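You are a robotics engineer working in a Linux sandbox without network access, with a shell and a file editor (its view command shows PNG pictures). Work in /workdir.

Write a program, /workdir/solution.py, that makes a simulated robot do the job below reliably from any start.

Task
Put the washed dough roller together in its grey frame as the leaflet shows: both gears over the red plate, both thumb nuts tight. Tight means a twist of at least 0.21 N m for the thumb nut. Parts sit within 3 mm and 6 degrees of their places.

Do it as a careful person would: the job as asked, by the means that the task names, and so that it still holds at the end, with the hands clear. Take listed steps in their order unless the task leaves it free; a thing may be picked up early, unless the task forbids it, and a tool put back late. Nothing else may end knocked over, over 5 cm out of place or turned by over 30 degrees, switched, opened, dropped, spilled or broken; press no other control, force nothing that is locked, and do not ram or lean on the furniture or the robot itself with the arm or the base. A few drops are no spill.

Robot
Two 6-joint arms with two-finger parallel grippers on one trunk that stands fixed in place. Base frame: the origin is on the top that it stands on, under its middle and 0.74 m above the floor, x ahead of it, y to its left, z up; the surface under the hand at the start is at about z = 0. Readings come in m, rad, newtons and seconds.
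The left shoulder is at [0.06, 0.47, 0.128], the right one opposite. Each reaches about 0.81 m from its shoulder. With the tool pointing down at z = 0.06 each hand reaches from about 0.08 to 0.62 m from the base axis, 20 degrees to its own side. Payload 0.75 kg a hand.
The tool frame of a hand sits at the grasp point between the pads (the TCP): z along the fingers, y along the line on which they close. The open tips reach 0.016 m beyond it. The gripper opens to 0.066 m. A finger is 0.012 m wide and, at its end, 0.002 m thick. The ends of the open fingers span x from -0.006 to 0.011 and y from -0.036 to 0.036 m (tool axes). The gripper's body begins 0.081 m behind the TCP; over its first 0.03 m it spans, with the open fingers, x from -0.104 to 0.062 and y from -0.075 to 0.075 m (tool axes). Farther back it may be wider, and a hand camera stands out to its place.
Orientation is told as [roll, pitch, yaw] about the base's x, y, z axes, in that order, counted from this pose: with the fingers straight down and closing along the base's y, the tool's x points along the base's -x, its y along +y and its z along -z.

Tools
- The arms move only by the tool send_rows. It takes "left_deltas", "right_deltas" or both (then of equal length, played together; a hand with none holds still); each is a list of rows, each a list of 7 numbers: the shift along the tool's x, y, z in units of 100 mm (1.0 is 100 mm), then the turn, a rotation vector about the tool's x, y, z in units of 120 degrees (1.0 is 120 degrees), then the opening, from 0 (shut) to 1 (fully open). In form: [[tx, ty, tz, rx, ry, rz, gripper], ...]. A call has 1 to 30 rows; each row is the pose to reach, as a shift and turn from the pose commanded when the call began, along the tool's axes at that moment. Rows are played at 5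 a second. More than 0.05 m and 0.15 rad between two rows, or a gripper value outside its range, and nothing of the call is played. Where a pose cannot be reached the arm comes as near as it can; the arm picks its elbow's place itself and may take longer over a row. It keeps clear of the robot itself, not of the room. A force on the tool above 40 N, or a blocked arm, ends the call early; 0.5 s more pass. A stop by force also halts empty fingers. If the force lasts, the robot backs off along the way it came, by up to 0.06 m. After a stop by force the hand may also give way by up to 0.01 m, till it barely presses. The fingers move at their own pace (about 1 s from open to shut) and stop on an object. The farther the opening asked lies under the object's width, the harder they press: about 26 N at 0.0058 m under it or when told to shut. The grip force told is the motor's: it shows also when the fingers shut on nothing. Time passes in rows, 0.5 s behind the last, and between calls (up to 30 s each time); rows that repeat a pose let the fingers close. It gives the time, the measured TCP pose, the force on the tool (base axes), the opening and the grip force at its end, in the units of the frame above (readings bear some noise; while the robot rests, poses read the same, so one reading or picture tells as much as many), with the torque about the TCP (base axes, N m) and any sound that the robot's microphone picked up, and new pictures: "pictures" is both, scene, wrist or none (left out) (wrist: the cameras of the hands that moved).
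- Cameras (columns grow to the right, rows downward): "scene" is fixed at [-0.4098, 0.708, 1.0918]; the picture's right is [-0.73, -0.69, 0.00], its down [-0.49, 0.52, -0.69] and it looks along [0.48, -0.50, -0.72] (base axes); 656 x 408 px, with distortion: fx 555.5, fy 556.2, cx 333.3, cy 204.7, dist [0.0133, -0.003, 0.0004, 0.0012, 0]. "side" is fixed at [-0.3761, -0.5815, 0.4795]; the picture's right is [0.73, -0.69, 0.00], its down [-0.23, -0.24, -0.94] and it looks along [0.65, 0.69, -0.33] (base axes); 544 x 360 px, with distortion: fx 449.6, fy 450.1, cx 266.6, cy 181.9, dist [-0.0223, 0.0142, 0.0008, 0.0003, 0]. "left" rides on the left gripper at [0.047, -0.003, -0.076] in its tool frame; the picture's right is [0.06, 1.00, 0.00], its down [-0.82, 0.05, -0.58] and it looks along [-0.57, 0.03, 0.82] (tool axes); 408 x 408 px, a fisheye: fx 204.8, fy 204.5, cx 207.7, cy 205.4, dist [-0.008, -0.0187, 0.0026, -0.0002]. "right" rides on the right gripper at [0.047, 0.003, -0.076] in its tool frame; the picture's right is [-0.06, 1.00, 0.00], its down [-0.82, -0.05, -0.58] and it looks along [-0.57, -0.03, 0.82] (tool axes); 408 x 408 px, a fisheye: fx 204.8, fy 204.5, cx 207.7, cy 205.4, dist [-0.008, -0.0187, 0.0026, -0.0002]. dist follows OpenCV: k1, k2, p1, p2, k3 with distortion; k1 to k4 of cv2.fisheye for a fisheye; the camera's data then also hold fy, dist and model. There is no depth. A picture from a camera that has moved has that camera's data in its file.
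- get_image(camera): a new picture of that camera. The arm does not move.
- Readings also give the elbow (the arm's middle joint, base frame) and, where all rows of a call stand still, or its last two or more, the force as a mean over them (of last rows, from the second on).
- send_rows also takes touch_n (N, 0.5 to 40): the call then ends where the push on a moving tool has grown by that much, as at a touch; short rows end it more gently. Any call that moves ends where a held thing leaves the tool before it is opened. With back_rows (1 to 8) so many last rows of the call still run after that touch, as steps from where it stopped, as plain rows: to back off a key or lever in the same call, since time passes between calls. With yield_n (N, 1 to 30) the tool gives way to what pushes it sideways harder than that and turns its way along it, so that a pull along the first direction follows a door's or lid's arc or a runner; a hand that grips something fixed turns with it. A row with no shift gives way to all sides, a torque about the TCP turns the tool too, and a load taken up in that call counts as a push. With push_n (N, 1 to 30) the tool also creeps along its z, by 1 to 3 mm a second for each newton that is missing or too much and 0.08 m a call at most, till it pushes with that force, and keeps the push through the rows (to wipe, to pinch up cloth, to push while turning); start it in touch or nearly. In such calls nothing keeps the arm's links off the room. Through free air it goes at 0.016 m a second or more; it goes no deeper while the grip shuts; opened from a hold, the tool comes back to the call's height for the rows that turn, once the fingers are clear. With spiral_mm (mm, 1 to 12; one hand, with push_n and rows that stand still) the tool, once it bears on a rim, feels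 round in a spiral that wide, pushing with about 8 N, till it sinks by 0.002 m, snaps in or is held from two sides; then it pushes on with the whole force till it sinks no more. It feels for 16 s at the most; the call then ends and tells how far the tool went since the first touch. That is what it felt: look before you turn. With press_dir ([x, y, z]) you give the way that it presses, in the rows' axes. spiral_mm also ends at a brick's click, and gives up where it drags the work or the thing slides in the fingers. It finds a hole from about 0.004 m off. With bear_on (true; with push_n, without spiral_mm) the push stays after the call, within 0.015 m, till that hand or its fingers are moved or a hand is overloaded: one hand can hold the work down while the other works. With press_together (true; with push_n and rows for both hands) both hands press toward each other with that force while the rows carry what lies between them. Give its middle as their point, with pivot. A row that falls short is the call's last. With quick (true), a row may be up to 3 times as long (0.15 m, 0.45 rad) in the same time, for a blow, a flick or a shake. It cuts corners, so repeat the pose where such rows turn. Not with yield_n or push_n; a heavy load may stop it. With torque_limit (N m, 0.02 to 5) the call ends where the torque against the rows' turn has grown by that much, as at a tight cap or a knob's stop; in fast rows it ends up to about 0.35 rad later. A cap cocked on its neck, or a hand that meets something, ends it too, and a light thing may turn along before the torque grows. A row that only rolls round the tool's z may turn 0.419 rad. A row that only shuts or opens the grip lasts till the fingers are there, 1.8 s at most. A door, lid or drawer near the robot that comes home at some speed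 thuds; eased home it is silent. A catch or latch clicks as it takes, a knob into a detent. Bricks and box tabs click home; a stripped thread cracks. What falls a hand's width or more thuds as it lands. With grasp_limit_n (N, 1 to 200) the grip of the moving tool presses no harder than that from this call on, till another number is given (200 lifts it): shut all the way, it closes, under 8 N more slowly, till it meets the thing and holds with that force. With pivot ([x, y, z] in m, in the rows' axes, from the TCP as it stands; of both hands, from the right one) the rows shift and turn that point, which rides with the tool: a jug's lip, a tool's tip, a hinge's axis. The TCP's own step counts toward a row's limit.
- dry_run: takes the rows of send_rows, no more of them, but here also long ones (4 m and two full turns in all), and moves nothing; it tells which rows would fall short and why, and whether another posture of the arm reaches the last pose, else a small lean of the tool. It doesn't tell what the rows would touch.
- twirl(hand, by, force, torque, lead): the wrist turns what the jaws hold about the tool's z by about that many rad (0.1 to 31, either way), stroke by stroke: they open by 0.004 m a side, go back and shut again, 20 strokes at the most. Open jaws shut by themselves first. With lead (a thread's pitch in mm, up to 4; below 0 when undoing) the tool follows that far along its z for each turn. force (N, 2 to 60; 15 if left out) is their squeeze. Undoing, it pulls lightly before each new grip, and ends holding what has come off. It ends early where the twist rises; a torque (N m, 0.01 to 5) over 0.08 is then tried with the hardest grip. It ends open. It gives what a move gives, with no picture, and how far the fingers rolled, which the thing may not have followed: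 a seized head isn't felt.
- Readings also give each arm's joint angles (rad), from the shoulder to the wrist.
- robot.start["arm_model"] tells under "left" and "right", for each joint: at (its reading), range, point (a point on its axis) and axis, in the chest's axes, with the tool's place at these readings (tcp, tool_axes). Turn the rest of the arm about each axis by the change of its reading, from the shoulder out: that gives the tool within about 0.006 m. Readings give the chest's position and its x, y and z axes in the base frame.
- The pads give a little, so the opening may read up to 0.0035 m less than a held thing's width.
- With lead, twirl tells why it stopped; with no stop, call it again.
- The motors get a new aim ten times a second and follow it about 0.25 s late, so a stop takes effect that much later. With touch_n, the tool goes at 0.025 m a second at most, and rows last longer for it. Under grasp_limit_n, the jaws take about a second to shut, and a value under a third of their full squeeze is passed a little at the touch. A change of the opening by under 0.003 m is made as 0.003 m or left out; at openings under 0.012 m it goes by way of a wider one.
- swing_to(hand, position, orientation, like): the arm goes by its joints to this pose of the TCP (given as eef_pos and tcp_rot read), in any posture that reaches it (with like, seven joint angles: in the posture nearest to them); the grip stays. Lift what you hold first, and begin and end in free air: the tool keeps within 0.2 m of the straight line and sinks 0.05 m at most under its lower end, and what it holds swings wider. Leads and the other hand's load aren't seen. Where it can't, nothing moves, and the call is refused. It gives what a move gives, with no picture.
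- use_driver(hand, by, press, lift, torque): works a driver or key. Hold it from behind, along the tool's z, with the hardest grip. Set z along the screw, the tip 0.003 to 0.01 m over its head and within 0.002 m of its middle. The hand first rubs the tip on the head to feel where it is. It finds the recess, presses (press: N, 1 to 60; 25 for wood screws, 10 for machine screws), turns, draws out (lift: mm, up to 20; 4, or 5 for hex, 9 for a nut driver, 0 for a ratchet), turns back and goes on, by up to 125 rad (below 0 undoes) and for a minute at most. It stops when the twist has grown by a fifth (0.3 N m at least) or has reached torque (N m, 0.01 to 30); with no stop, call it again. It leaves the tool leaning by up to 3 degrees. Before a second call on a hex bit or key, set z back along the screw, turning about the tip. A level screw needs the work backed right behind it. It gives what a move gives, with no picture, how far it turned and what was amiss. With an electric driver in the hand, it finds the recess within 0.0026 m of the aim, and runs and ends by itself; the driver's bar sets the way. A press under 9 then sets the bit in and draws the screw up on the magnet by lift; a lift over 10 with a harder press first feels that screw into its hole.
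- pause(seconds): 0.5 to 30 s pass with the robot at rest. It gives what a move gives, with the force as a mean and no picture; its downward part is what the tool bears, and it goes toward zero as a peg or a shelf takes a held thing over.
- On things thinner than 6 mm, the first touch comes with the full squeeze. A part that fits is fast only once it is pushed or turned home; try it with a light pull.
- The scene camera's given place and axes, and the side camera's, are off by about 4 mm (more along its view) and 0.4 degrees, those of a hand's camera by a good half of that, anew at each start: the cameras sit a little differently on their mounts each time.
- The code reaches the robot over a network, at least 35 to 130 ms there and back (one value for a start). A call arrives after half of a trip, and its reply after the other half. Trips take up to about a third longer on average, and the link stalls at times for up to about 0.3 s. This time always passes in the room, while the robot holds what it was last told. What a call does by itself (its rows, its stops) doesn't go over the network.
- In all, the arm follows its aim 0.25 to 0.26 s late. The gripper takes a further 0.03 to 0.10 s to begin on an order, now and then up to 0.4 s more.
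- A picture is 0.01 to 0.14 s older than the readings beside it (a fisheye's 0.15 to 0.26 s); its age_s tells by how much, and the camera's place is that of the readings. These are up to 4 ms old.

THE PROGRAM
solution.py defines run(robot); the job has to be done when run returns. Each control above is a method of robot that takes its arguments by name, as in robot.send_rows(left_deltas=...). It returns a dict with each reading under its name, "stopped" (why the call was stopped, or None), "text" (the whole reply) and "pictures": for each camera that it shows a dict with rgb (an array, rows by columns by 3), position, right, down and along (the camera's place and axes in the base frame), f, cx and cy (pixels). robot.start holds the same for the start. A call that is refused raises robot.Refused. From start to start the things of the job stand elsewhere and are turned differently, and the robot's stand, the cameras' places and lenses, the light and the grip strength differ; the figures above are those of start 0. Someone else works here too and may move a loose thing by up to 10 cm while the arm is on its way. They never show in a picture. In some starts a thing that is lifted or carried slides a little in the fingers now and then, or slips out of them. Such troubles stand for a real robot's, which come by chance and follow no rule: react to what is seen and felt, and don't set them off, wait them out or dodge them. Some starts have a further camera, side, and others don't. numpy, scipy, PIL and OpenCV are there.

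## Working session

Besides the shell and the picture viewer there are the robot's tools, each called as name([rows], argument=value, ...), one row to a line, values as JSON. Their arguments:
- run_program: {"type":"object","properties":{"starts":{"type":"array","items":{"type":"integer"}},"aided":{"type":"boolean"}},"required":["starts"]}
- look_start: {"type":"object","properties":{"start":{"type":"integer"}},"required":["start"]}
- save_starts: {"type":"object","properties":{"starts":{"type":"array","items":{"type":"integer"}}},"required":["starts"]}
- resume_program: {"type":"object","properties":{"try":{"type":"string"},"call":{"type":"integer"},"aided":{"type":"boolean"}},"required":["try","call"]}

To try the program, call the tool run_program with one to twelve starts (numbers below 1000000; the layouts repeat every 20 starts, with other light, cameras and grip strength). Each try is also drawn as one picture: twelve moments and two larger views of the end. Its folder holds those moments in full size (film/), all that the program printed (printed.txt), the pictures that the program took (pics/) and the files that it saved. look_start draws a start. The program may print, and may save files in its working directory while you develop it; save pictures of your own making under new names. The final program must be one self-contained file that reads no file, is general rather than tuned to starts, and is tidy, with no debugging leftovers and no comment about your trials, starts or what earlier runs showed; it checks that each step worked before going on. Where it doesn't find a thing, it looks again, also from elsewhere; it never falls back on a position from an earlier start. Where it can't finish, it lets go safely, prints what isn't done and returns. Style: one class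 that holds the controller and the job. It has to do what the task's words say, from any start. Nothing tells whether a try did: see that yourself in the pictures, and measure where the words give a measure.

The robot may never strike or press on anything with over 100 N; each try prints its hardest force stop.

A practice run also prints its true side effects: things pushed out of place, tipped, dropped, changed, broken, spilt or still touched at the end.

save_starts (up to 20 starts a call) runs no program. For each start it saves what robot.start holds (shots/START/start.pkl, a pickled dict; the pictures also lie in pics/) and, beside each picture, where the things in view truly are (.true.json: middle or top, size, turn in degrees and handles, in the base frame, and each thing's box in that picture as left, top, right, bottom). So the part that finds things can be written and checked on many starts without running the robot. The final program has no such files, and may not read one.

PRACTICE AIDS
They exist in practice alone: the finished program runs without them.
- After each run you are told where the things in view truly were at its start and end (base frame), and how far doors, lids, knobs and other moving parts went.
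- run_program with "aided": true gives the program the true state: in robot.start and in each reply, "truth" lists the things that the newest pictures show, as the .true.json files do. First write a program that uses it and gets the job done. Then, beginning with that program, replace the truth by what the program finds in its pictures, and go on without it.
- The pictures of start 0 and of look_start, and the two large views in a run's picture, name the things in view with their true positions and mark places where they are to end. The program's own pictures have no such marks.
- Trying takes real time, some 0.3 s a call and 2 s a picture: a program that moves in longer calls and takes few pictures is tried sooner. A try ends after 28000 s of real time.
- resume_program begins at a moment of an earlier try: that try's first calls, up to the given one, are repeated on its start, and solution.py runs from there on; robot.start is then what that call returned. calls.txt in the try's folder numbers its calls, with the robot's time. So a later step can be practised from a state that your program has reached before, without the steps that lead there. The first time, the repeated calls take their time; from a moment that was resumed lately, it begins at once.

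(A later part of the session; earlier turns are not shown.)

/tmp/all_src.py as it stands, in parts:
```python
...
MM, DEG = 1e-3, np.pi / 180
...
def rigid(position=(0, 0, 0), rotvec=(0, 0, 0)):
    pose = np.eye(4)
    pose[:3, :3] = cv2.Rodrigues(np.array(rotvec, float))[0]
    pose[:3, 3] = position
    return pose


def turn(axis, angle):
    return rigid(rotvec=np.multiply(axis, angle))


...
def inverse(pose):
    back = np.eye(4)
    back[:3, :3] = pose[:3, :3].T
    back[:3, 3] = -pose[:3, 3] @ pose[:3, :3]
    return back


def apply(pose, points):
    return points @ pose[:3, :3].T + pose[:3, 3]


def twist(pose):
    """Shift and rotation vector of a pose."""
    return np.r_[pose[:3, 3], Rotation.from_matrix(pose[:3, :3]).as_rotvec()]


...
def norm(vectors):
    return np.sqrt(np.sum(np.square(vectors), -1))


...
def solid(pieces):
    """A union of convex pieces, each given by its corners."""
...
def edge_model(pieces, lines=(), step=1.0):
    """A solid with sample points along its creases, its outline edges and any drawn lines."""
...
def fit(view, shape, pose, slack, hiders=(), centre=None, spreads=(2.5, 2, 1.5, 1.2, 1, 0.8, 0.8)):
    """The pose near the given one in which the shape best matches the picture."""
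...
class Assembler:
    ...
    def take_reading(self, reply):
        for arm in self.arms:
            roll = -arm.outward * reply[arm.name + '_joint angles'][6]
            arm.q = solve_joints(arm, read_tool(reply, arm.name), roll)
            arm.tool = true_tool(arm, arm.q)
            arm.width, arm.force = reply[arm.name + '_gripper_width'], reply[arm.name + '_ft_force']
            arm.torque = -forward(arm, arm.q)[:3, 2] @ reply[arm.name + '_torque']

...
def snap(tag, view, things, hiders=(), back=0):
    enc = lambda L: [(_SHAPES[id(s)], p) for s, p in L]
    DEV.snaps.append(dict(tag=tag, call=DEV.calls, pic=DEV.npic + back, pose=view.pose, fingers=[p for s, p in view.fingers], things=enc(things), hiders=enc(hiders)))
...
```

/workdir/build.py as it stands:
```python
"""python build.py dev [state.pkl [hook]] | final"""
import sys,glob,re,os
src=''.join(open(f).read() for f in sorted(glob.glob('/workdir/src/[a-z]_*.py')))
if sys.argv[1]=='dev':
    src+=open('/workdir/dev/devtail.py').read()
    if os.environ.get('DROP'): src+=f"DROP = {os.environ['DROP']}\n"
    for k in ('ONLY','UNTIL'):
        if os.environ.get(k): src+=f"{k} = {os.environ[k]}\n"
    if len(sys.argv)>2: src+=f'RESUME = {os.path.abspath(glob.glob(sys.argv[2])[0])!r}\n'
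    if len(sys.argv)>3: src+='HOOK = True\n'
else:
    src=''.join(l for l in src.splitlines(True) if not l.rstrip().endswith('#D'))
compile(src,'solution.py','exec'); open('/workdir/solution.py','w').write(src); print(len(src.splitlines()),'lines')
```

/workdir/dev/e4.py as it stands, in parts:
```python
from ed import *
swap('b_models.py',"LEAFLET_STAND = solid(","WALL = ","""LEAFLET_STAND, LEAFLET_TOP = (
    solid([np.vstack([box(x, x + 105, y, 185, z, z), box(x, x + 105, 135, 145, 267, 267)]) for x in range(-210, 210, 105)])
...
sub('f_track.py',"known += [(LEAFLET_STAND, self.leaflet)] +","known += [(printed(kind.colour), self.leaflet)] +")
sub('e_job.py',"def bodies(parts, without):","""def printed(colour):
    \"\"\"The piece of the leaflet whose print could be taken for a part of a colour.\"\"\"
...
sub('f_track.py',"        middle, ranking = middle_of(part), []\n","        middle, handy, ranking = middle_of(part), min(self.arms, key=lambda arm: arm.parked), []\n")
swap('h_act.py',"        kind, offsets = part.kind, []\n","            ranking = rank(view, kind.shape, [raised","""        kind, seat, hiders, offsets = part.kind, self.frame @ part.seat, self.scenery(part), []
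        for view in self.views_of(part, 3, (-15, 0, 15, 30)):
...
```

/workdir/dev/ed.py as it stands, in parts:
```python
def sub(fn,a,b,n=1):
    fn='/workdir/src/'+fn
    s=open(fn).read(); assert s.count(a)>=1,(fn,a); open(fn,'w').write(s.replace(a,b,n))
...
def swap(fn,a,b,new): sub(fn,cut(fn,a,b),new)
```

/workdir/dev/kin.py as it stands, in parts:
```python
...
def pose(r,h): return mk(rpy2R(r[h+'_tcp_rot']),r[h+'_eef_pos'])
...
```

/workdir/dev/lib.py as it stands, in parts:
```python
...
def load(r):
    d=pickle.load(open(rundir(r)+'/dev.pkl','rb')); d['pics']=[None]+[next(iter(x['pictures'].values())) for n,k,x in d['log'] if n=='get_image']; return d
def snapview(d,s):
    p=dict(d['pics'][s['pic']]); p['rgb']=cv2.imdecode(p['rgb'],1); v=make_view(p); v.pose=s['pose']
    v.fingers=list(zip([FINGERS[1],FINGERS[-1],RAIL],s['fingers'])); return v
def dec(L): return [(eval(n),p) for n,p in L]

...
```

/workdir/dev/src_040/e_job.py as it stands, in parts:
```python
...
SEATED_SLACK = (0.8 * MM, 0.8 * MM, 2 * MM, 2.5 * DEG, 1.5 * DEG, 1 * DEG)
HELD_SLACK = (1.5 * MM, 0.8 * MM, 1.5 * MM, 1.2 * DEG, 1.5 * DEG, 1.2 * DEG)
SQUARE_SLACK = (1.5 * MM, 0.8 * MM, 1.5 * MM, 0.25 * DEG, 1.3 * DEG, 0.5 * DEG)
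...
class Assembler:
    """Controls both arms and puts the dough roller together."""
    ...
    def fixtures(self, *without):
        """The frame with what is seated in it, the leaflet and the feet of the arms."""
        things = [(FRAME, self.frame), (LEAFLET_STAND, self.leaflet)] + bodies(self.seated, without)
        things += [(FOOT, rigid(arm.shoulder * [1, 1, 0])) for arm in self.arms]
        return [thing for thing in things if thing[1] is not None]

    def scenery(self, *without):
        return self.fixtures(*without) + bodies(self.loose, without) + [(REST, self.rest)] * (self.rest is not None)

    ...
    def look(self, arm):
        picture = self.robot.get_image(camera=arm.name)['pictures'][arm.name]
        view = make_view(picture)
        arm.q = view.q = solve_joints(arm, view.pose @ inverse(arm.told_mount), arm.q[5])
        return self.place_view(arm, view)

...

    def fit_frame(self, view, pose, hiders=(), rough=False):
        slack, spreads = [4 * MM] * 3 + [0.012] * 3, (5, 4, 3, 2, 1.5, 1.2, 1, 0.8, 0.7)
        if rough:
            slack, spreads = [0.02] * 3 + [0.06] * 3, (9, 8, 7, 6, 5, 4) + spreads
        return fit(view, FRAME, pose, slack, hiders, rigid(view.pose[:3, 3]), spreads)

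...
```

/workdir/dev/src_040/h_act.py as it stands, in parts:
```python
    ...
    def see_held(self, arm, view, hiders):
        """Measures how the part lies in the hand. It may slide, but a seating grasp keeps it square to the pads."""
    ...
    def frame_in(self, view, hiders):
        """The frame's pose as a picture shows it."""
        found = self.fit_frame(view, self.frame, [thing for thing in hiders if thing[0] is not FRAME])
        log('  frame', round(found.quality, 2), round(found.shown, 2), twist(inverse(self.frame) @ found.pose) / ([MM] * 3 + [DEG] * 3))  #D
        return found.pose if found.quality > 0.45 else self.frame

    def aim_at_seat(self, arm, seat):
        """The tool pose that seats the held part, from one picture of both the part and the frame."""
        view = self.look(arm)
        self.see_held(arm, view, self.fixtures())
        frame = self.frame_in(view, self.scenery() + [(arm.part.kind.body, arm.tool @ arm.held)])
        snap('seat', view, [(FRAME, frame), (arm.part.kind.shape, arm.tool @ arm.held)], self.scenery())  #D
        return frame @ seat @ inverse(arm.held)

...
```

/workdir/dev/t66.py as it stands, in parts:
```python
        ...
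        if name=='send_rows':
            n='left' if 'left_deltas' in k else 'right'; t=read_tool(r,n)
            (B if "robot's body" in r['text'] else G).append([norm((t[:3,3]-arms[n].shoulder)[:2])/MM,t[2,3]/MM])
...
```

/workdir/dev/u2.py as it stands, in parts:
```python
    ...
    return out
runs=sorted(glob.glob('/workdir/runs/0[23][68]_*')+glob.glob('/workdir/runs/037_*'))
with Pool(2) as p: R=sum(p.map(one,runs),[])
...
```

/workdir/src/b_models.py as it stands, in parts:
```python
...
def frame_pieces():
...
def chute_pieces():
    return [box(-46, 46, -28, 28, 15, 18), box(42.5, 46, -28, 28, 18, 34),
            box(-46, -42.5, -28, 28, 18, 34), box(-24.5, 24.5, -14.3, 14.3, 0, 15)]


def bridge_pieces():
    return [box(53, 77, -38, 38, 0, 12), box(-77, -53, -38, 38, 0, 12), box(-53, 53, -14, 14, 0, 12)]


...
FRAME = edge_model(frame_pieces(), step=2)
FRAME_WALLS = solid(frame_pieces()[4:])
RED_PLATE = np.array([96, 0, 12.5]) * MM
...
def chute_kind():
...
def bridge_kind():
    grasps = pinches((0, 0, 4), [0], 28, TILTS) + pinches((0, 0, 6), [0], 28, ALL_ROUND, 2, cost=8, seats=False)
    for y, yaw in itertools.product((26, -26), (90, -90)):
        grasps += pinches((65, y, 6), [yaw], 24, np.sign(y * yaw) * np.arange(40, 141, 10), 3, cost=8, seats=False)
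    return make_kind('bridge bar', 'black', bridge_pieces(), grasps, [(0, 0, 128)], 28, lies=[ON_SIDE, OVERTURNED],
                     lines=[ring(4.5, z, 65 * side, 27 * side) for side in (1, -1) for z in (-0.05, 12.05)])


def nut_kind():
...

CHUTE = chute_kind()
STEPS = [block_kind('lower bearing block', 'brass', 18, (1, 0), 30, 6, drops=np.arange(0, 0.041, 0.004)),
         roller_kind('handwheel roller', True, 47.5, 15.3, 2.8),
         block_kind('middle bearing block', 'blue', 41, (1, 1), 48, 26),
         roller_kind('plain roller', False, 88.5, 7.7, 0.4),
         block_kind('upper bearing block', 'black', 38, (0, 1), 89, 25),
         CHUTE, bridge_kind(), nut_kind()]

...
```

```bash
cd /workdir/dev && python - <<'E'
from ed import *
sub('b_models.py','''FRAME_WALLS = solid(''','''CLAD_FRAME = edge_model(frame_pieces() + [piece + Z * 128 for piece in bridge_pieces()]
                        + [piece + [0, y, 45.6] for piece in chute_pieces() for y in (53, -53)], step=2)
FRAME_WALLS = solid(''')
sub('b_models.py','CHUTE = chute_kind()\n','CHUTE, BRIDGE = chute_kind(), bridge_kind()\n')
sub('b_models.py','CHUTE, bridge_kind(), nut_kind()]','CHUTE, BRIDGE, nut_kind()]')
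sub('e_job.py','def fit_frame(self, view, pose, hiders=(), rough=False):','def fit_frame(self, view, pose, hiders=(), rough=False, shape=FRAME):')
sub('e_job.py','return fit(view, FRAME, pose, slack, hiders, rigid(view.pose[:3, 3]), spreads)','return fit(view, shape, pose, slack, hiders, rigid(view.pose[:3, 3]), spreads)')
sub('e_job.py','''HELD_SLACK = (''','''STUD_SLACK = (MM, MM, 0.4 * MM, 0.35 * DEG, 0.35 * DEG, 0.35 * DEG)
HELD_SLACK = (''')
swap('h_act.py','    def aim_at_seat','''        snap('seat',''','''    def clad_frame_in(self, view, hiders, stud):
        """The frame's pose at a stud. The bridge and the chutes hide most of the frame, so their edges lead the fit."""
        hiders = [thing for thing in hiders if thing[0] is not FRAME]
        inner = [thing for thing in hiders if thing[0] is not CHUTE.body and thing[0] is not BRIDGE.body]
        clad = self.fit_frame(view, self.frame, inner, shape=CLAD_FRAME)
        found = fit(view, FRAME, clad.pose, STUD_SLACK, hiders, clad.pose @ stud, (2, 1.5, 1.2, 1, 0.8, 0.7))
        log('  frame', round(found.quality, 2), round(clad.quality, 2), twist(inverse(self.frame) @ found.pose) / ([MM] * 3 + [DEG] * 3))  #D
        return found.pose if clad.quality > 0.45 else self.frame

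    def aim_at_seat(self, arm, seat):
        """The tool pose that seats the held part, from one picture of both the part and the frame."""
        view, kind = self.look(arm), arm.part.kind
        self.see_held(arm, view, self.fixtures())
        hiders = self.scenery() + [(kind.body, arm.tool @ arm.held)]
        frame = self.clad_frame_in(view, hiders, seat) if kind.pitch else self.frame_in(view, hiders)
''')
E
cat > u10.py <<'E'
from lib import *
C=pickle.load(open('/tmp/nutcases.pkl','rb')); out=[]
log=lambda *a:0
for r,s,d in C:
    v=snapview(d,s); (_,old),(nsh,nut)=dec(s['things']); H=dec(s['hiders'])
    job=Assembler.__new__(Assembler); job.frame=F=H[0][1]
    seat=min(STEPS[7].seats,key=lambda q:norm((F@q-nut)[:3,3]))
    p=job.clad_frame_in(v,H+[(nsh,nut)],seat@turn(Z,1.)); out.append((apply(p@seat,Z*.016)-apply(old@seat,Z*.016))/MM)
out=np.array(out); ent=np.array([c[0][7] for c in C]); ok=np.array([c[0][-1] and c[0][9]>.2 for c in C]); n=ent-out[:,2]
print(n[ok].mean(),n[ok].std(),np.percentile(n[ok],[0,2,98,100]),n[~ok])
E
python u10.py
cat > u11.py <<'E'
import glob,re,numpy as np,collections
R=collections.defaultdict(list)
for f in sorted(glob.glob('/workdir/runs/0[234]*/log.txt')):
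    if int(f[14:17])<24: continue
    kind=None
    for l in open(f):
        b=re.sub(r'^ *\d+ p\d+ *','',l).strip(); nums=[float(x) for x in re.findall(r'-?\d+\.\d*(?:e-?\d+)?',b)]
        if b.startswith('PLAN'): kind=b.split()[1]
        if b.startswith('frame 0'): fr=nums
        if b.startswith('entered'): R[kind].append(fr[:5])
np.set_printoptions(precision=2,suppress=True,linewidth=160)
for k,v in R.items():
    A=np.array(v); print(k,len(A),'q',np.percentile(A[:,0],[0,2,10,50]),'shown',np.percentile(A[:,1],[0,50]),'dz',np.percentile(A[:,4],[0,2,98,100]))
E
python u11.py; grep -h "STOP" ../runs/02[4-9]*/log.txt ../runs/0[34]*/log.txt | grep -i "force" | cut -c1-220 | head
```

```text
  frame 0.81 0.74 [-0.52 -0.14 -0.01 -0.01 0.11 -0.08]
  frame 0.7 0.69 [-0.28 0.6 0.26 -0.03 0.33 0.02]
  frame 0.68 0.7 [ 0.36 -0.43 -0.16 -0.16 0.2 0.12]
  frame 0.81 0.77 [-0.26 -0.92 -0.74 -0.18 -0.12 -0.05]
  frame 0.81 0.77 [-0.56 -0.11 -0.19 -0.04 0.18 0.09]
  frame 0.74 0.75 [ 0.16 0.45 -0.67 0.02 0.07 0.08]
  frame 0.82 0.76 [-0.07 -0.12 0.22 -0.03 -0.07 0.1 ]
  frame 0.75 0.77 [ 1.15 0.35 -2.91 -0.14 -0.12 0.09]
  frame 0.8 0.79 [-0.19 -0.69 -1.42 -0.1 0.01 0.03]
  frame 0.76 0.74 [ 1.71 0.69 -0.72 0.06 -0.47 0.2 ]
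  frame 0.73 0.71 [ 0.6 1.65 0.41 0.14 0.01 0.1 ]
  frame 0.83 0.75 [ 0.08 0.54 -2.11 0.03 -0.11 0.22]
  frame 0.82 0.79 [ 0. 0.07 0.11 0.05 -0.18 0.21]
  frame 0.73 0.71 [-0.06 -1.01 -0.41 -0.42 0.14 0.09]
  frame 0.82 0.74 [-0.66 0.51 -1.04 -0.11 -0.1 0.03]
  frame 0.83 0.76 [-0.15 -0.07 -0.24 0.06 0.06 0.12]
  frame 0.75 0.73 [-0.58 0.25 -1.7 -0.01 0.29 0.3 ]
  frame 0.77 0.71 [-0.3 -0.26 -0.37 -0.11 0.16 0.1 ]
  frame 0.76 0.72 [-0.47 -0.31 -0.15 -0.09 0.11 0.07]
  frame 0.8 0.71 [ 0.58 0.95 -0.61 0.21 0.07 0.25]
  frame 0.83 0.73 [-0.65 0.17 -0.16 0.04 0.27 0.26]
  frame 0.79 0.76 [-0.05 -0.12 -0.05 0.08 0. 0.2 ]
  frame 0.76 0.76 [ 0.16 0.57 0.37 0.24 0.16 -0.02]
  frame 0.79 0.75 [-0.12 -0.25 -0.58 -0.35 0.03 -0.03]
  frame 0.78 0.76 [-0.22 -0.3 -0.5 -0.17 0.02 0.08]
  frame 0.71 0.69 [ 0.24 0.08 -1.13 0.09 -0.2 0.2 ]
  frame 0.71 0.74 [-1.38 -1.57 -1.37 -0.02 0.47 -0.06]
  frame 0.77 0.76 [-0.42 -1.34 -0.23 -0.1 -0.01 0.28]
  frame 0.73 0.76 [ 1.31 1. -0.23 0.32 0.09 -0.06]
  frame 0.8 0.75 [ 0.22 -0.84 0.88 -0.16 0.1 -0.29]
  frame 0.82 0.76 [-0.31 0.66 0.37 -0.16 0.15 0.07]
  frame 0.71 0.72 [ 0.58 1.98 -1.24 0.39 -0.11 -0.06]
  frame 0.76 0.73 [ 0.17 -2.1 -1.52 -0.5 0.37 0.15]
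  frame 0.81 0.76 [-0.17 -0.31 -0.06 -0.15 -0.06 0.1 ]
  frame 0.82 0.79 [-0.13 -0.34 -0.5 0.15 -0.01 0.08]
  frame 0.78 0.76 [-0.13 0.01 -0.51 0.07 0.31 -0.04]
  frame 0.72 0.74 [ 1.02 0.23 -0.45 -0.44 -0.06 0.18]
  frame 0.8 0.76 [ 0.21 -1.44 -0.03 -0.29 -0.09 -0.08]
  frame 0.74 0.76 [ 0.44 0.38 -0.42 0.37 0.06 0.05]
  frame 0.81 0.8 [ 0.33 0.07 -0.92 0.26 -0.07 0.26]
  frame 0.82 0.79 [ 0.04 0.22 -0.94 0.12 0. 0.16]
  frame 0.81 0.76 [-0.21 -0.02 -0.75 0.01 0.07 -0.01]
  frame 0.74 0.71 [ 1.04 -0.69 -0.47 0.12 -0.13 0.27]
  frame 0.73 0.72 [-1.36 -0.33 0.55 -0.34 0.26 0.01]
  frame 0.71 0.71 [-1.33 -0.08 0.39 -0.14 -0. 0. ]
  frame 0.8 0.76 [-0.9 -0.21 -0.76 -0.31 0.3 0.13]
  frame 0.82 0.78 [-0.43 -0.28 0.3 -0.31 0.22 0.06]
  frame 0.83 0.79 [ 0.28 -0.18 -1.01 -0.15 0.06 -0.04]
  frame 0.74 0.74 [-1.25 0.65 -0.98 0.09 0.33 -0.18]
  frame 0.81 0.77 [ 0.17 -0.76 -0.2 0.01 0.19 0.09]
  frame 0.8 0.76 [ 0.21 -0.53 -1.16 -0.13 -0.12 -0.04]
  frame 0.78 0.76 [-0.16 0.2 -1.04 0.14 -0.09 0.06]
  frame 0.68 0.71 [ 0.64 1.59 -1.06 0.75 -0.47 -0.29]
  frame 0.8 0.77 [-0.66 -0.51 -0.13 -0. 0.04 0.07]
  frame 0.77 0.76 [ 0.26 1.43 -0.16 0.19 0.15 0.11]
  frame 0.74 0.76 [-0.14 1.21 0.35 0.01 0.44 0.06]
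  frame 0.75 0.76 [ 0.38 1.21 0.39 0.1 0.28 0.01]
  frame 0.78 0.78 [ 0.12 0.64 0.35 -0.1 0.37 0.02]
  frame 0.74 0.75 [ 0.5 -0.19 -0.32 -0.29 0.24 0.18]
  frame 0.81 0.76 [ 0.18 0.08 -0.4 0.14 0.09 0.2 ]
  frame 0.78 0.78 [-2.11 -0.31 1.3 0.16 0.14 -0.14]
  frame 0.82 0.77 [-0.26 0.05 -0.23 -0.07 0.13 0.2 ]
  frame 0.8 0.77 [-0.26 -0.67 -0.42 -0.19 0.22 0.12]
  frame 0.77 0.76 [ 0.89 -0.07 -0.24 -0.23 0.14 -0.2 ]
  frame 0.75 0.77 [ 0.06 -1.08 0.07 -0.35 0.27 0.13]
  frame 0.82 0.75 [-0.46 0.69 -0.31 -0.08 0.18 -0.04]
  frame 0.75 0.76 [ 0.57 1.72 -0. 0.54 0.05 0.03]
  frame 0.8 0.75 [ 0.09 0.07 -1. -0.2 0.14 0.01]
  frame 0.8 0.78 [-0.18 -0.24 -0.11 -0.2 0.06 -0.08]
  frame 0.75 0.74 [-0.8 0.13 -0.75 -0.05 0.45 0.15]
  frame 0.73 0.73 [-0.17 2.05 0.67 0.5 0.07 -0.11]
  frame 0.81 0.75 [-0.37 -0.25 -1.53 -0.14 0.06 0.17]
  frame 0.79 0.77 [-0.26 -0.43 0.23 -0.06 0.27 0.11]
  frame 0.79 0.78 [-0.77 0.12 -0.35 0.09 0.06 0.06]
  frame 0.81 0.75 [ 0.06 -0.33 0.49 -0.09 0.24 0.01]
  frame 0.81 0.75 [-0.43 0.03 -0.32 -0.08 0.4 0.21]
  frame 0.81 0.76 [-0.56 -0.24 -0.02 -0.18 0.22 0.15]
  frame 0.79 0.75 [-0.27 0.1 -1.34 -0.02 0.37 0.11]
  frame 0.81 0.77 [-0.24 0.09 -0.32 0.07 -0.03 0.06]
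  frame 0.72 0.75 [ 0.53 0.03 -0.77 0.32 -0.23 -0.18]
  frame 0.79 0.77 [-0.12 -0.59 -1.3 -0.15 0.04 0.06]
  frame 0.8 0.76 [ 0.95 1.14 -1.44 0.12 0.09 0.23]
  frame 0.73 0.73 [-0.48 -2.32 -1.14 -0.53 0.46 0.18]
  frame 0.81 0.77 [-0.24 -0.82 -0. -0.22 -0.02 -0.02]
  frame 0.66 0.7 [ 1.32 1.27 -1.35 0.14 0. 0.01]
  frame 0.81 0.77 [-0.53 0.02 0.04 -0.19 0.28 0.1 ]
  frame 0.82 0.76 [-0.52 0.67 -0.16 -0.04 0.12 0.16]
  frame 0.72 0.75 [ 0.48 2.19 -0.68 0.74 -0.28 -0.18]
  frame 0.74 0.78 [-0.7 -1.74 -1.34 -0.19 0.39 0.18]
  frame 0.81 0.77 [-1.11 -0.67 -1.31 -0.17 0.17 0.08]
  frame 0.8 0.74 [-0.45 -0.26 0.1 -0.24 0.04 0.08]
  frame 0.82 0.76 [-0.48 -0.51 0.25 -0.11 0.05 0.17]
  frame 0.76 0.75 [ 0.22 -0.18 -0.48 0.07 0.21 -0.1 ]
  frame 0.77 0.77 [ 0.67 0.65 -0.28 -0.08 -0.31 0.11]
  frame 0.82 0.77 [-0.17 0.49 -0.22 -0.16 0.14 0.14]
  frame 0.81 0.75 [-0.12 -0.06 0.46 -0.1 0.06 -0. ]
  frame 0.83 0.78 [ 0.15 -0.44 -0.31 -0.22 -0.02 0.01]
  frame 0.81 0.78 [ 0.85 0.72 0.17 -0.14 0.03 0.1 ]
  frame 0.77 0.74 [-0.33 -0.64 -0.76 -0.15 0.06 0.06]
  frame 0.75 0.69 [ 0.09 -0.37 -0.53 0.15 -0.06 0.31]
  frame 0.75 0.74 [-0.2 -0.28 0.41 -0.25 0.59 0.01]
  frame 0.68 0.73 [-1.5 -1.63 -1.44 -0.3 0.78 0.15]
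  frame 0.81 0.77 [-0. -0.84 -0.06 -0.19 0.01 0.06]
  frame 0.73 0.76 [ 0.51 0.84 -0.83 0.56 0.25 -0.07]
  frame 0.83 0.81 [-0.52 -1.87 -2.95 -0.27 0.2 -0.13]
  frame 0.83 0.8 [-0.34 -1.22 0.53 -0.06 -0.01 0.03]
  frame 0.74 0.73 [-0.75 -2.13 -0.94 -0.55 0.57 0.11]
  frame 0.82 0.78 [ 0.14 -0.66 -0.61 -0.15 -0.04 0.02]
  frame 0.81 0.77 [-0.17 -0.7 0.17 -0.14 0.01 0.08]
  frame 0.7 0.7 [-1.13 -1.76 -0.53 -0.04 0.77 -0.01]
  frame 0.74 0.76 [ 0.06 -0.82 -2.07 0.26 0.1 0.04]
  frame 0.82 0.76 [-0.34 -0.46 -0.79 -0.06 0.07 0.01]
7.806286897207752 0.9212745497480408 [  5.05   6.37  10.58  10.83] [ 14.38  12.9   15.93  13.24  16.77  16.31  12.63  15.7   13.23  15.65  15.26  10.69  15.18  16.64]
lower 150 q [0.69 0.7  0.72 0.75] shown [0.28 0.84] dz [-2.  -1.7  1.3  1.8]
handwheel 64 q [0.68 0.69 0.7  0.73] shown [0.37 0.45] dz [-1.3  -1.07  1.    1.2 ]
middle 140 q [0.66 0.68 0.71 0.74] shown [0.28 0.59] dz [-2.2  -1.5   1.42  3.  ]
plain 65 q [0.67 0.68 0.7  0.73] shown [0.39 0.47] dz [-0.9  -0.77  1.57  2.  ]
upper 114 q [0.66 0.68 0.71 0.74] shown [0.22 0.48] dz [-2.   -1.82  1.37  2.3 ]
dough 100 q [0.64 0.66 0.69 0.74] shown [0.09 0.23] dz [-4.8  -3.11  1.9   2.1 ]
bridge 56 q [0.   0.66 0.71 0.76] shown [0.01 0.06] dz [-4.4  -2.49  0.79  2.  ]
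thumb 112 q [0.57 0.6  0.72 0.79] shown [0.09 0.17] dz [-3.5  -2.13  3.97  6.7 ]
 67 p23 STOP send_rows stopped in row 2 (right hand): the force on the tool passed its limit at 40 N (the readings are from after the stop); the commanded pose is now the measured one at [ 177.5 -233.8 32.2] w 36.8
 75 p24 STOP send_rows stopped in row 2 (right hand): the force on the tool passed its limit at 40 N (the readings are from after the stop); the commanded pose is now the measured one at [ 176.5 -234.3 31.7] w 37.0
133 p37 STOP send_rows stopped in row 6 (left hand): the force on the tool passed its limit at 50 N (the readings are from after the stop); the commanded pose is now the measured one at [ 310.7 44.5 96.5] w 36.0
1006 p291STOP send_rows stopped in row 4 (left hand): the force on the tool passed its limit at 67 N (the readings are from after the stop); the commanded pose is now the measured one at [ 282. 72.6 56.8] w 43.9
1009 p292STOP send_rows stopped in row 3 (left hand): the force on the tool passed its limit at 53 N (the readings are from after the stop); the commanded pose is now the measured one at [ 282.1 72.7 57. ] w 43.9
1011 p292STOP send_rows stopped in row 3 (left hand): the force on the tool passed its limit at 44 N (the readings are from after the stop); the commanded pose is now the measured one at [ 282.3 72.7 57.1] w 43.5
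```

```bash
cd /workdir/dev && cat > u12.py <<'E'
from lib import *
import re,collections
top=[]
for run in sorted(glob.glob('/workdir/runs/0[23][68]_*')+glob.glob('/workdir/runs/042_*')):
    if '038_' in run: continue
    d=pickle.load(open(run+'/dev.pkl','rb')); L=[]; kind=''
    for l in open(run+'/log.txt'):
        b=re.sub(r'^ *\d+ p\d+ *','',l).strip()
        if b.startswith('PLAN'): kind=b.split()[1]
        L.append((int(l.split()[0]),kind,b.split()[0]))
    for i,(n,k,r) in enumerate(d['log']):
        if n!='send_rows': continue
        a='left' if 'left_deltas' in k else 'right'; F=norm(np.array(r[a+'_ft_force']))
        if F>31:
            nx=next((x for x in L if x[0]>=i),L[-1]); top.append((round(float(F)),run[14:],i,nx[1],nx[2],nx[0]-i))
print(collections.Counter((t[3],t[4]) for t in top).most_common())
for t in sorted(top,reverse=True)[:25]: print(t)
E
python u12.py
```

```text
[(('handwheel', 'pressed'), 53), (('plain', 'pressed'), 52), (('thumb', 'settle'), 19), (('middle', 'pressed'), 6), (('upper', 'pressed'), 4), (('handwheel', 'CHECKPOINT'), 3), (('plain', 'CHECKPOINT'), 3), (('bridge', 'frame'), 3), (('dough', 'pressed'), 3), (('thumb', 'rise'), 2), (('lower', 'settle'), 2), (('bridge', 'close'), 2), (('lower', 'CHECKPOINT'), 1), (('plain', 'held'), 1), (('plain', 'settle'), 1), (('thumb', 'entered'), 1), (('dough', 'CHECKPOINT'), 1), (('thumb', 'CHECKPOINT'), 1), (('upper', 'close'), 1), (('thumb', 'frame'), 1)]
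(38, '042_start178', 208, 'plain', 'pressed', 0)
(38, '028_start144', 215, 'plain', 'pressed', 0)
(37, '042_start165', 215, 'plain', 'pressed', 0)
(37, '036_start158', 191, 'plain', 'pressed', 0)
(37, '026_start130', 207, 'plain', 'pressed', 0)
(36, '042_start175', 201, 'plain', 'pressed', 0)
(36, '042_start155', 208, 'plain', 'pressed', 0)
(36, '042_start155', 130, 'handwheel', 'pressed', 0)
(36, '036_start150', 111, 'handwheel', 'pressed', 0)
(36, '026_start130', 204, 'plain', 'pressed', 0)
(36, '026_start130', 119, 'handwheel', 'pressed', 0)
(35, '042_start175', 124, 'handwheel', 'pressed', 0)
(35, '036_start156', 108, 'handwheel', 'pressed', 0)
(35, '036_start149', 115, 'handwheel', 'pressed', 0)
(35, '036_start149', 112, 'handwheel', 'pressed', 0)
(35, '028_start147', 212, 'plain', 'pressed', 0)
(35, '028_start146', 208, 'plain', 'pressed', 0)
(35, '028_start141', 264, 'plain', 'held', 1)
(35, '028_start141', 141, 'handwheel', 'pressed', 0)
(35, '028_start138', 113, 'handwheel', 'pressed', 0)
(35, '026_start131', 167, 'middle', 'pressed', 0)
(35, '026_start125', 219, 'plain', 'pressed', 0)
(34, '036_start155', 118, 'handwheel', 'pressed', 0)
(34, '036_start155', 115, 'handwheel', 'pressed', 0)
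(34, '036_start154', 242, 'upper', 'close', 1)
```

```bash
cd /workdir && python build.py final && awk 'length>120' solution.py | wc -l && grep -n "#D\|log(\|snap(\|checkpoint\|open(\|truth" solution.py; python -c "import solution; print('ok')" && cp solution.py dev/solution_final_b.py && rm -rf dev/src_043 && cp -r src dev/src_043 && diff dev/solution_final_a.py solution.py | grep '^[<>]' | cut -c1-140
```

```text
2274 lines
0
ok
> CLAD_FRAME = edge_model(frame_pieces() + [piece + Z * 128 for piece in bridge_pieces()]
>                         + [piece + [0, y, 45.6] for piece in chute_pieces() for y in (53, -53)], step=2)
> # What these two surely fill, carried on into the table so that nothing counts as lying under them.
> FRAME.core = solid(frame_pieces() + [box(-85, 115, -75, 75, -50, 8)])
> REST.core = solid([box(-71, 71, -76, 76, -50, 7)])
<                  mass=0.03, gloss=0.3, pitch=None, handwheel=None, lean_cost=0.0, leeway=3.5 * MM)
>                  mass=0.03, gloss=0.3, pitch=None, handwheel=None, lean_cost=0.0, leeway=4 * MM)
< CHUTE = chute_kind()
> CHUTE, BRIDGE = chute_kind(), bridge_kind()
<          CHUTE, bridge_kind(), nut_kind()]
>          CHUTE, BRIDGE, nut_kind()]
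<     """Whether a part can lie at a pose among things, of which the rest and the leaflet are modelled generously."""
<     skin = apply(pose, kind.skin)
<     return all(clearance(skin, [(shape, place)]) > -(16 * MM if shape is LEAFLET_STAND else kind.leeway)
<                for shape, place in things if shape is not REST) and skin[:, 2].min() > -8 * MM
>     """Whether a part can lie at a pose among things, of which the leaflet is modelled generously."""
>     skin = apply(pose, np.vstack([kind.skin, kind.body.corners]))
>     return skin[:, 2].min() > -8 * MM and all(
>         clearance(skin, [(getattr(shape, 'core', shape), place)])
>         > -(16 * MM if shape is LEAFLET_STAND else kind.leeway) for shape, place in things)
> STUD_SLACK = (MM, MM, 0.4 * MM, 0.35 * DEG, 0.35 * DEG, 0.35 * DEG)
<     def fit_frame(self, view, pose, hiders=(), rough=False):
>     def fit_frame(self, view, pose, hiders=(), rough=False, shape=FRAME):
<         return fit(view, FRAME, pose, slack, hiders, rigid(view.pose[:3, 3]), spreads)
>         return fit(view, shape, pose, slack, hiders, rigid(view.pose[:3, 3]), spreads)
<                 fits = found.score > GOOD_MATCH or part is sought and found.quality > 0.65
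>                 fits = found.score > GOOD_MATCH or part is sought and found.quality > 0.65 and found.filled > 0.05
>         self.find_rest()
>         return seen
> 
>     def find_rest(self):
>         """Places the rest under the two rollers, and forgets whatever seemed to lie on the table there."""
<         return seen
>             self.loose = [part for part in self.loose if has_room(part.kind, part.pose, [(REST, self.rest)])]
<         if has_room(part.kind, part.pose, self.fixtures()) and all(
>         if has_room(part.kind, part.pose, self.scenery(*self.loose)) and all(
>     def clad_frame_in(self, view, hiders, stud):
>         """The frame's pose at a stud. The bridge and the chutes hide most of the frame, so their edges lead the fit."""
>         hiders = [thing for thing in hiders if thing[0] is not FRAME]
>         inner = [thing for thing in hiders if thing[0] is not CHUTE.body and thing[0] is not BRIDGE.body]
>         clad = self.fit_frame(view, self.frame, inner, shape=CLAD_FRAME)
>         found = fit(view, FRAME, clad.pose, STUD_SLACK, hiders, clad.pose @ stud, (2, 1.5, 1.2, 1, 0.8, 0.7))
>         return found.pose if clad.quality > 0.45 else self.frame
> 
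<         view = self.look(arm)
>         view, kind = self.look(arm), arm.part.kind
<         frame = self.frame_in(view, self.scenery() + [(arm.part.kind.body, arm.tool @ arm.held)])
>         hiders = self.scenery() + [(kind.body, arm.tool @ arm.held)]
>         frame = self.clad_frame_in(view, hiders, seat) if kind.pitch else self.frame_in(view, hiders)
```

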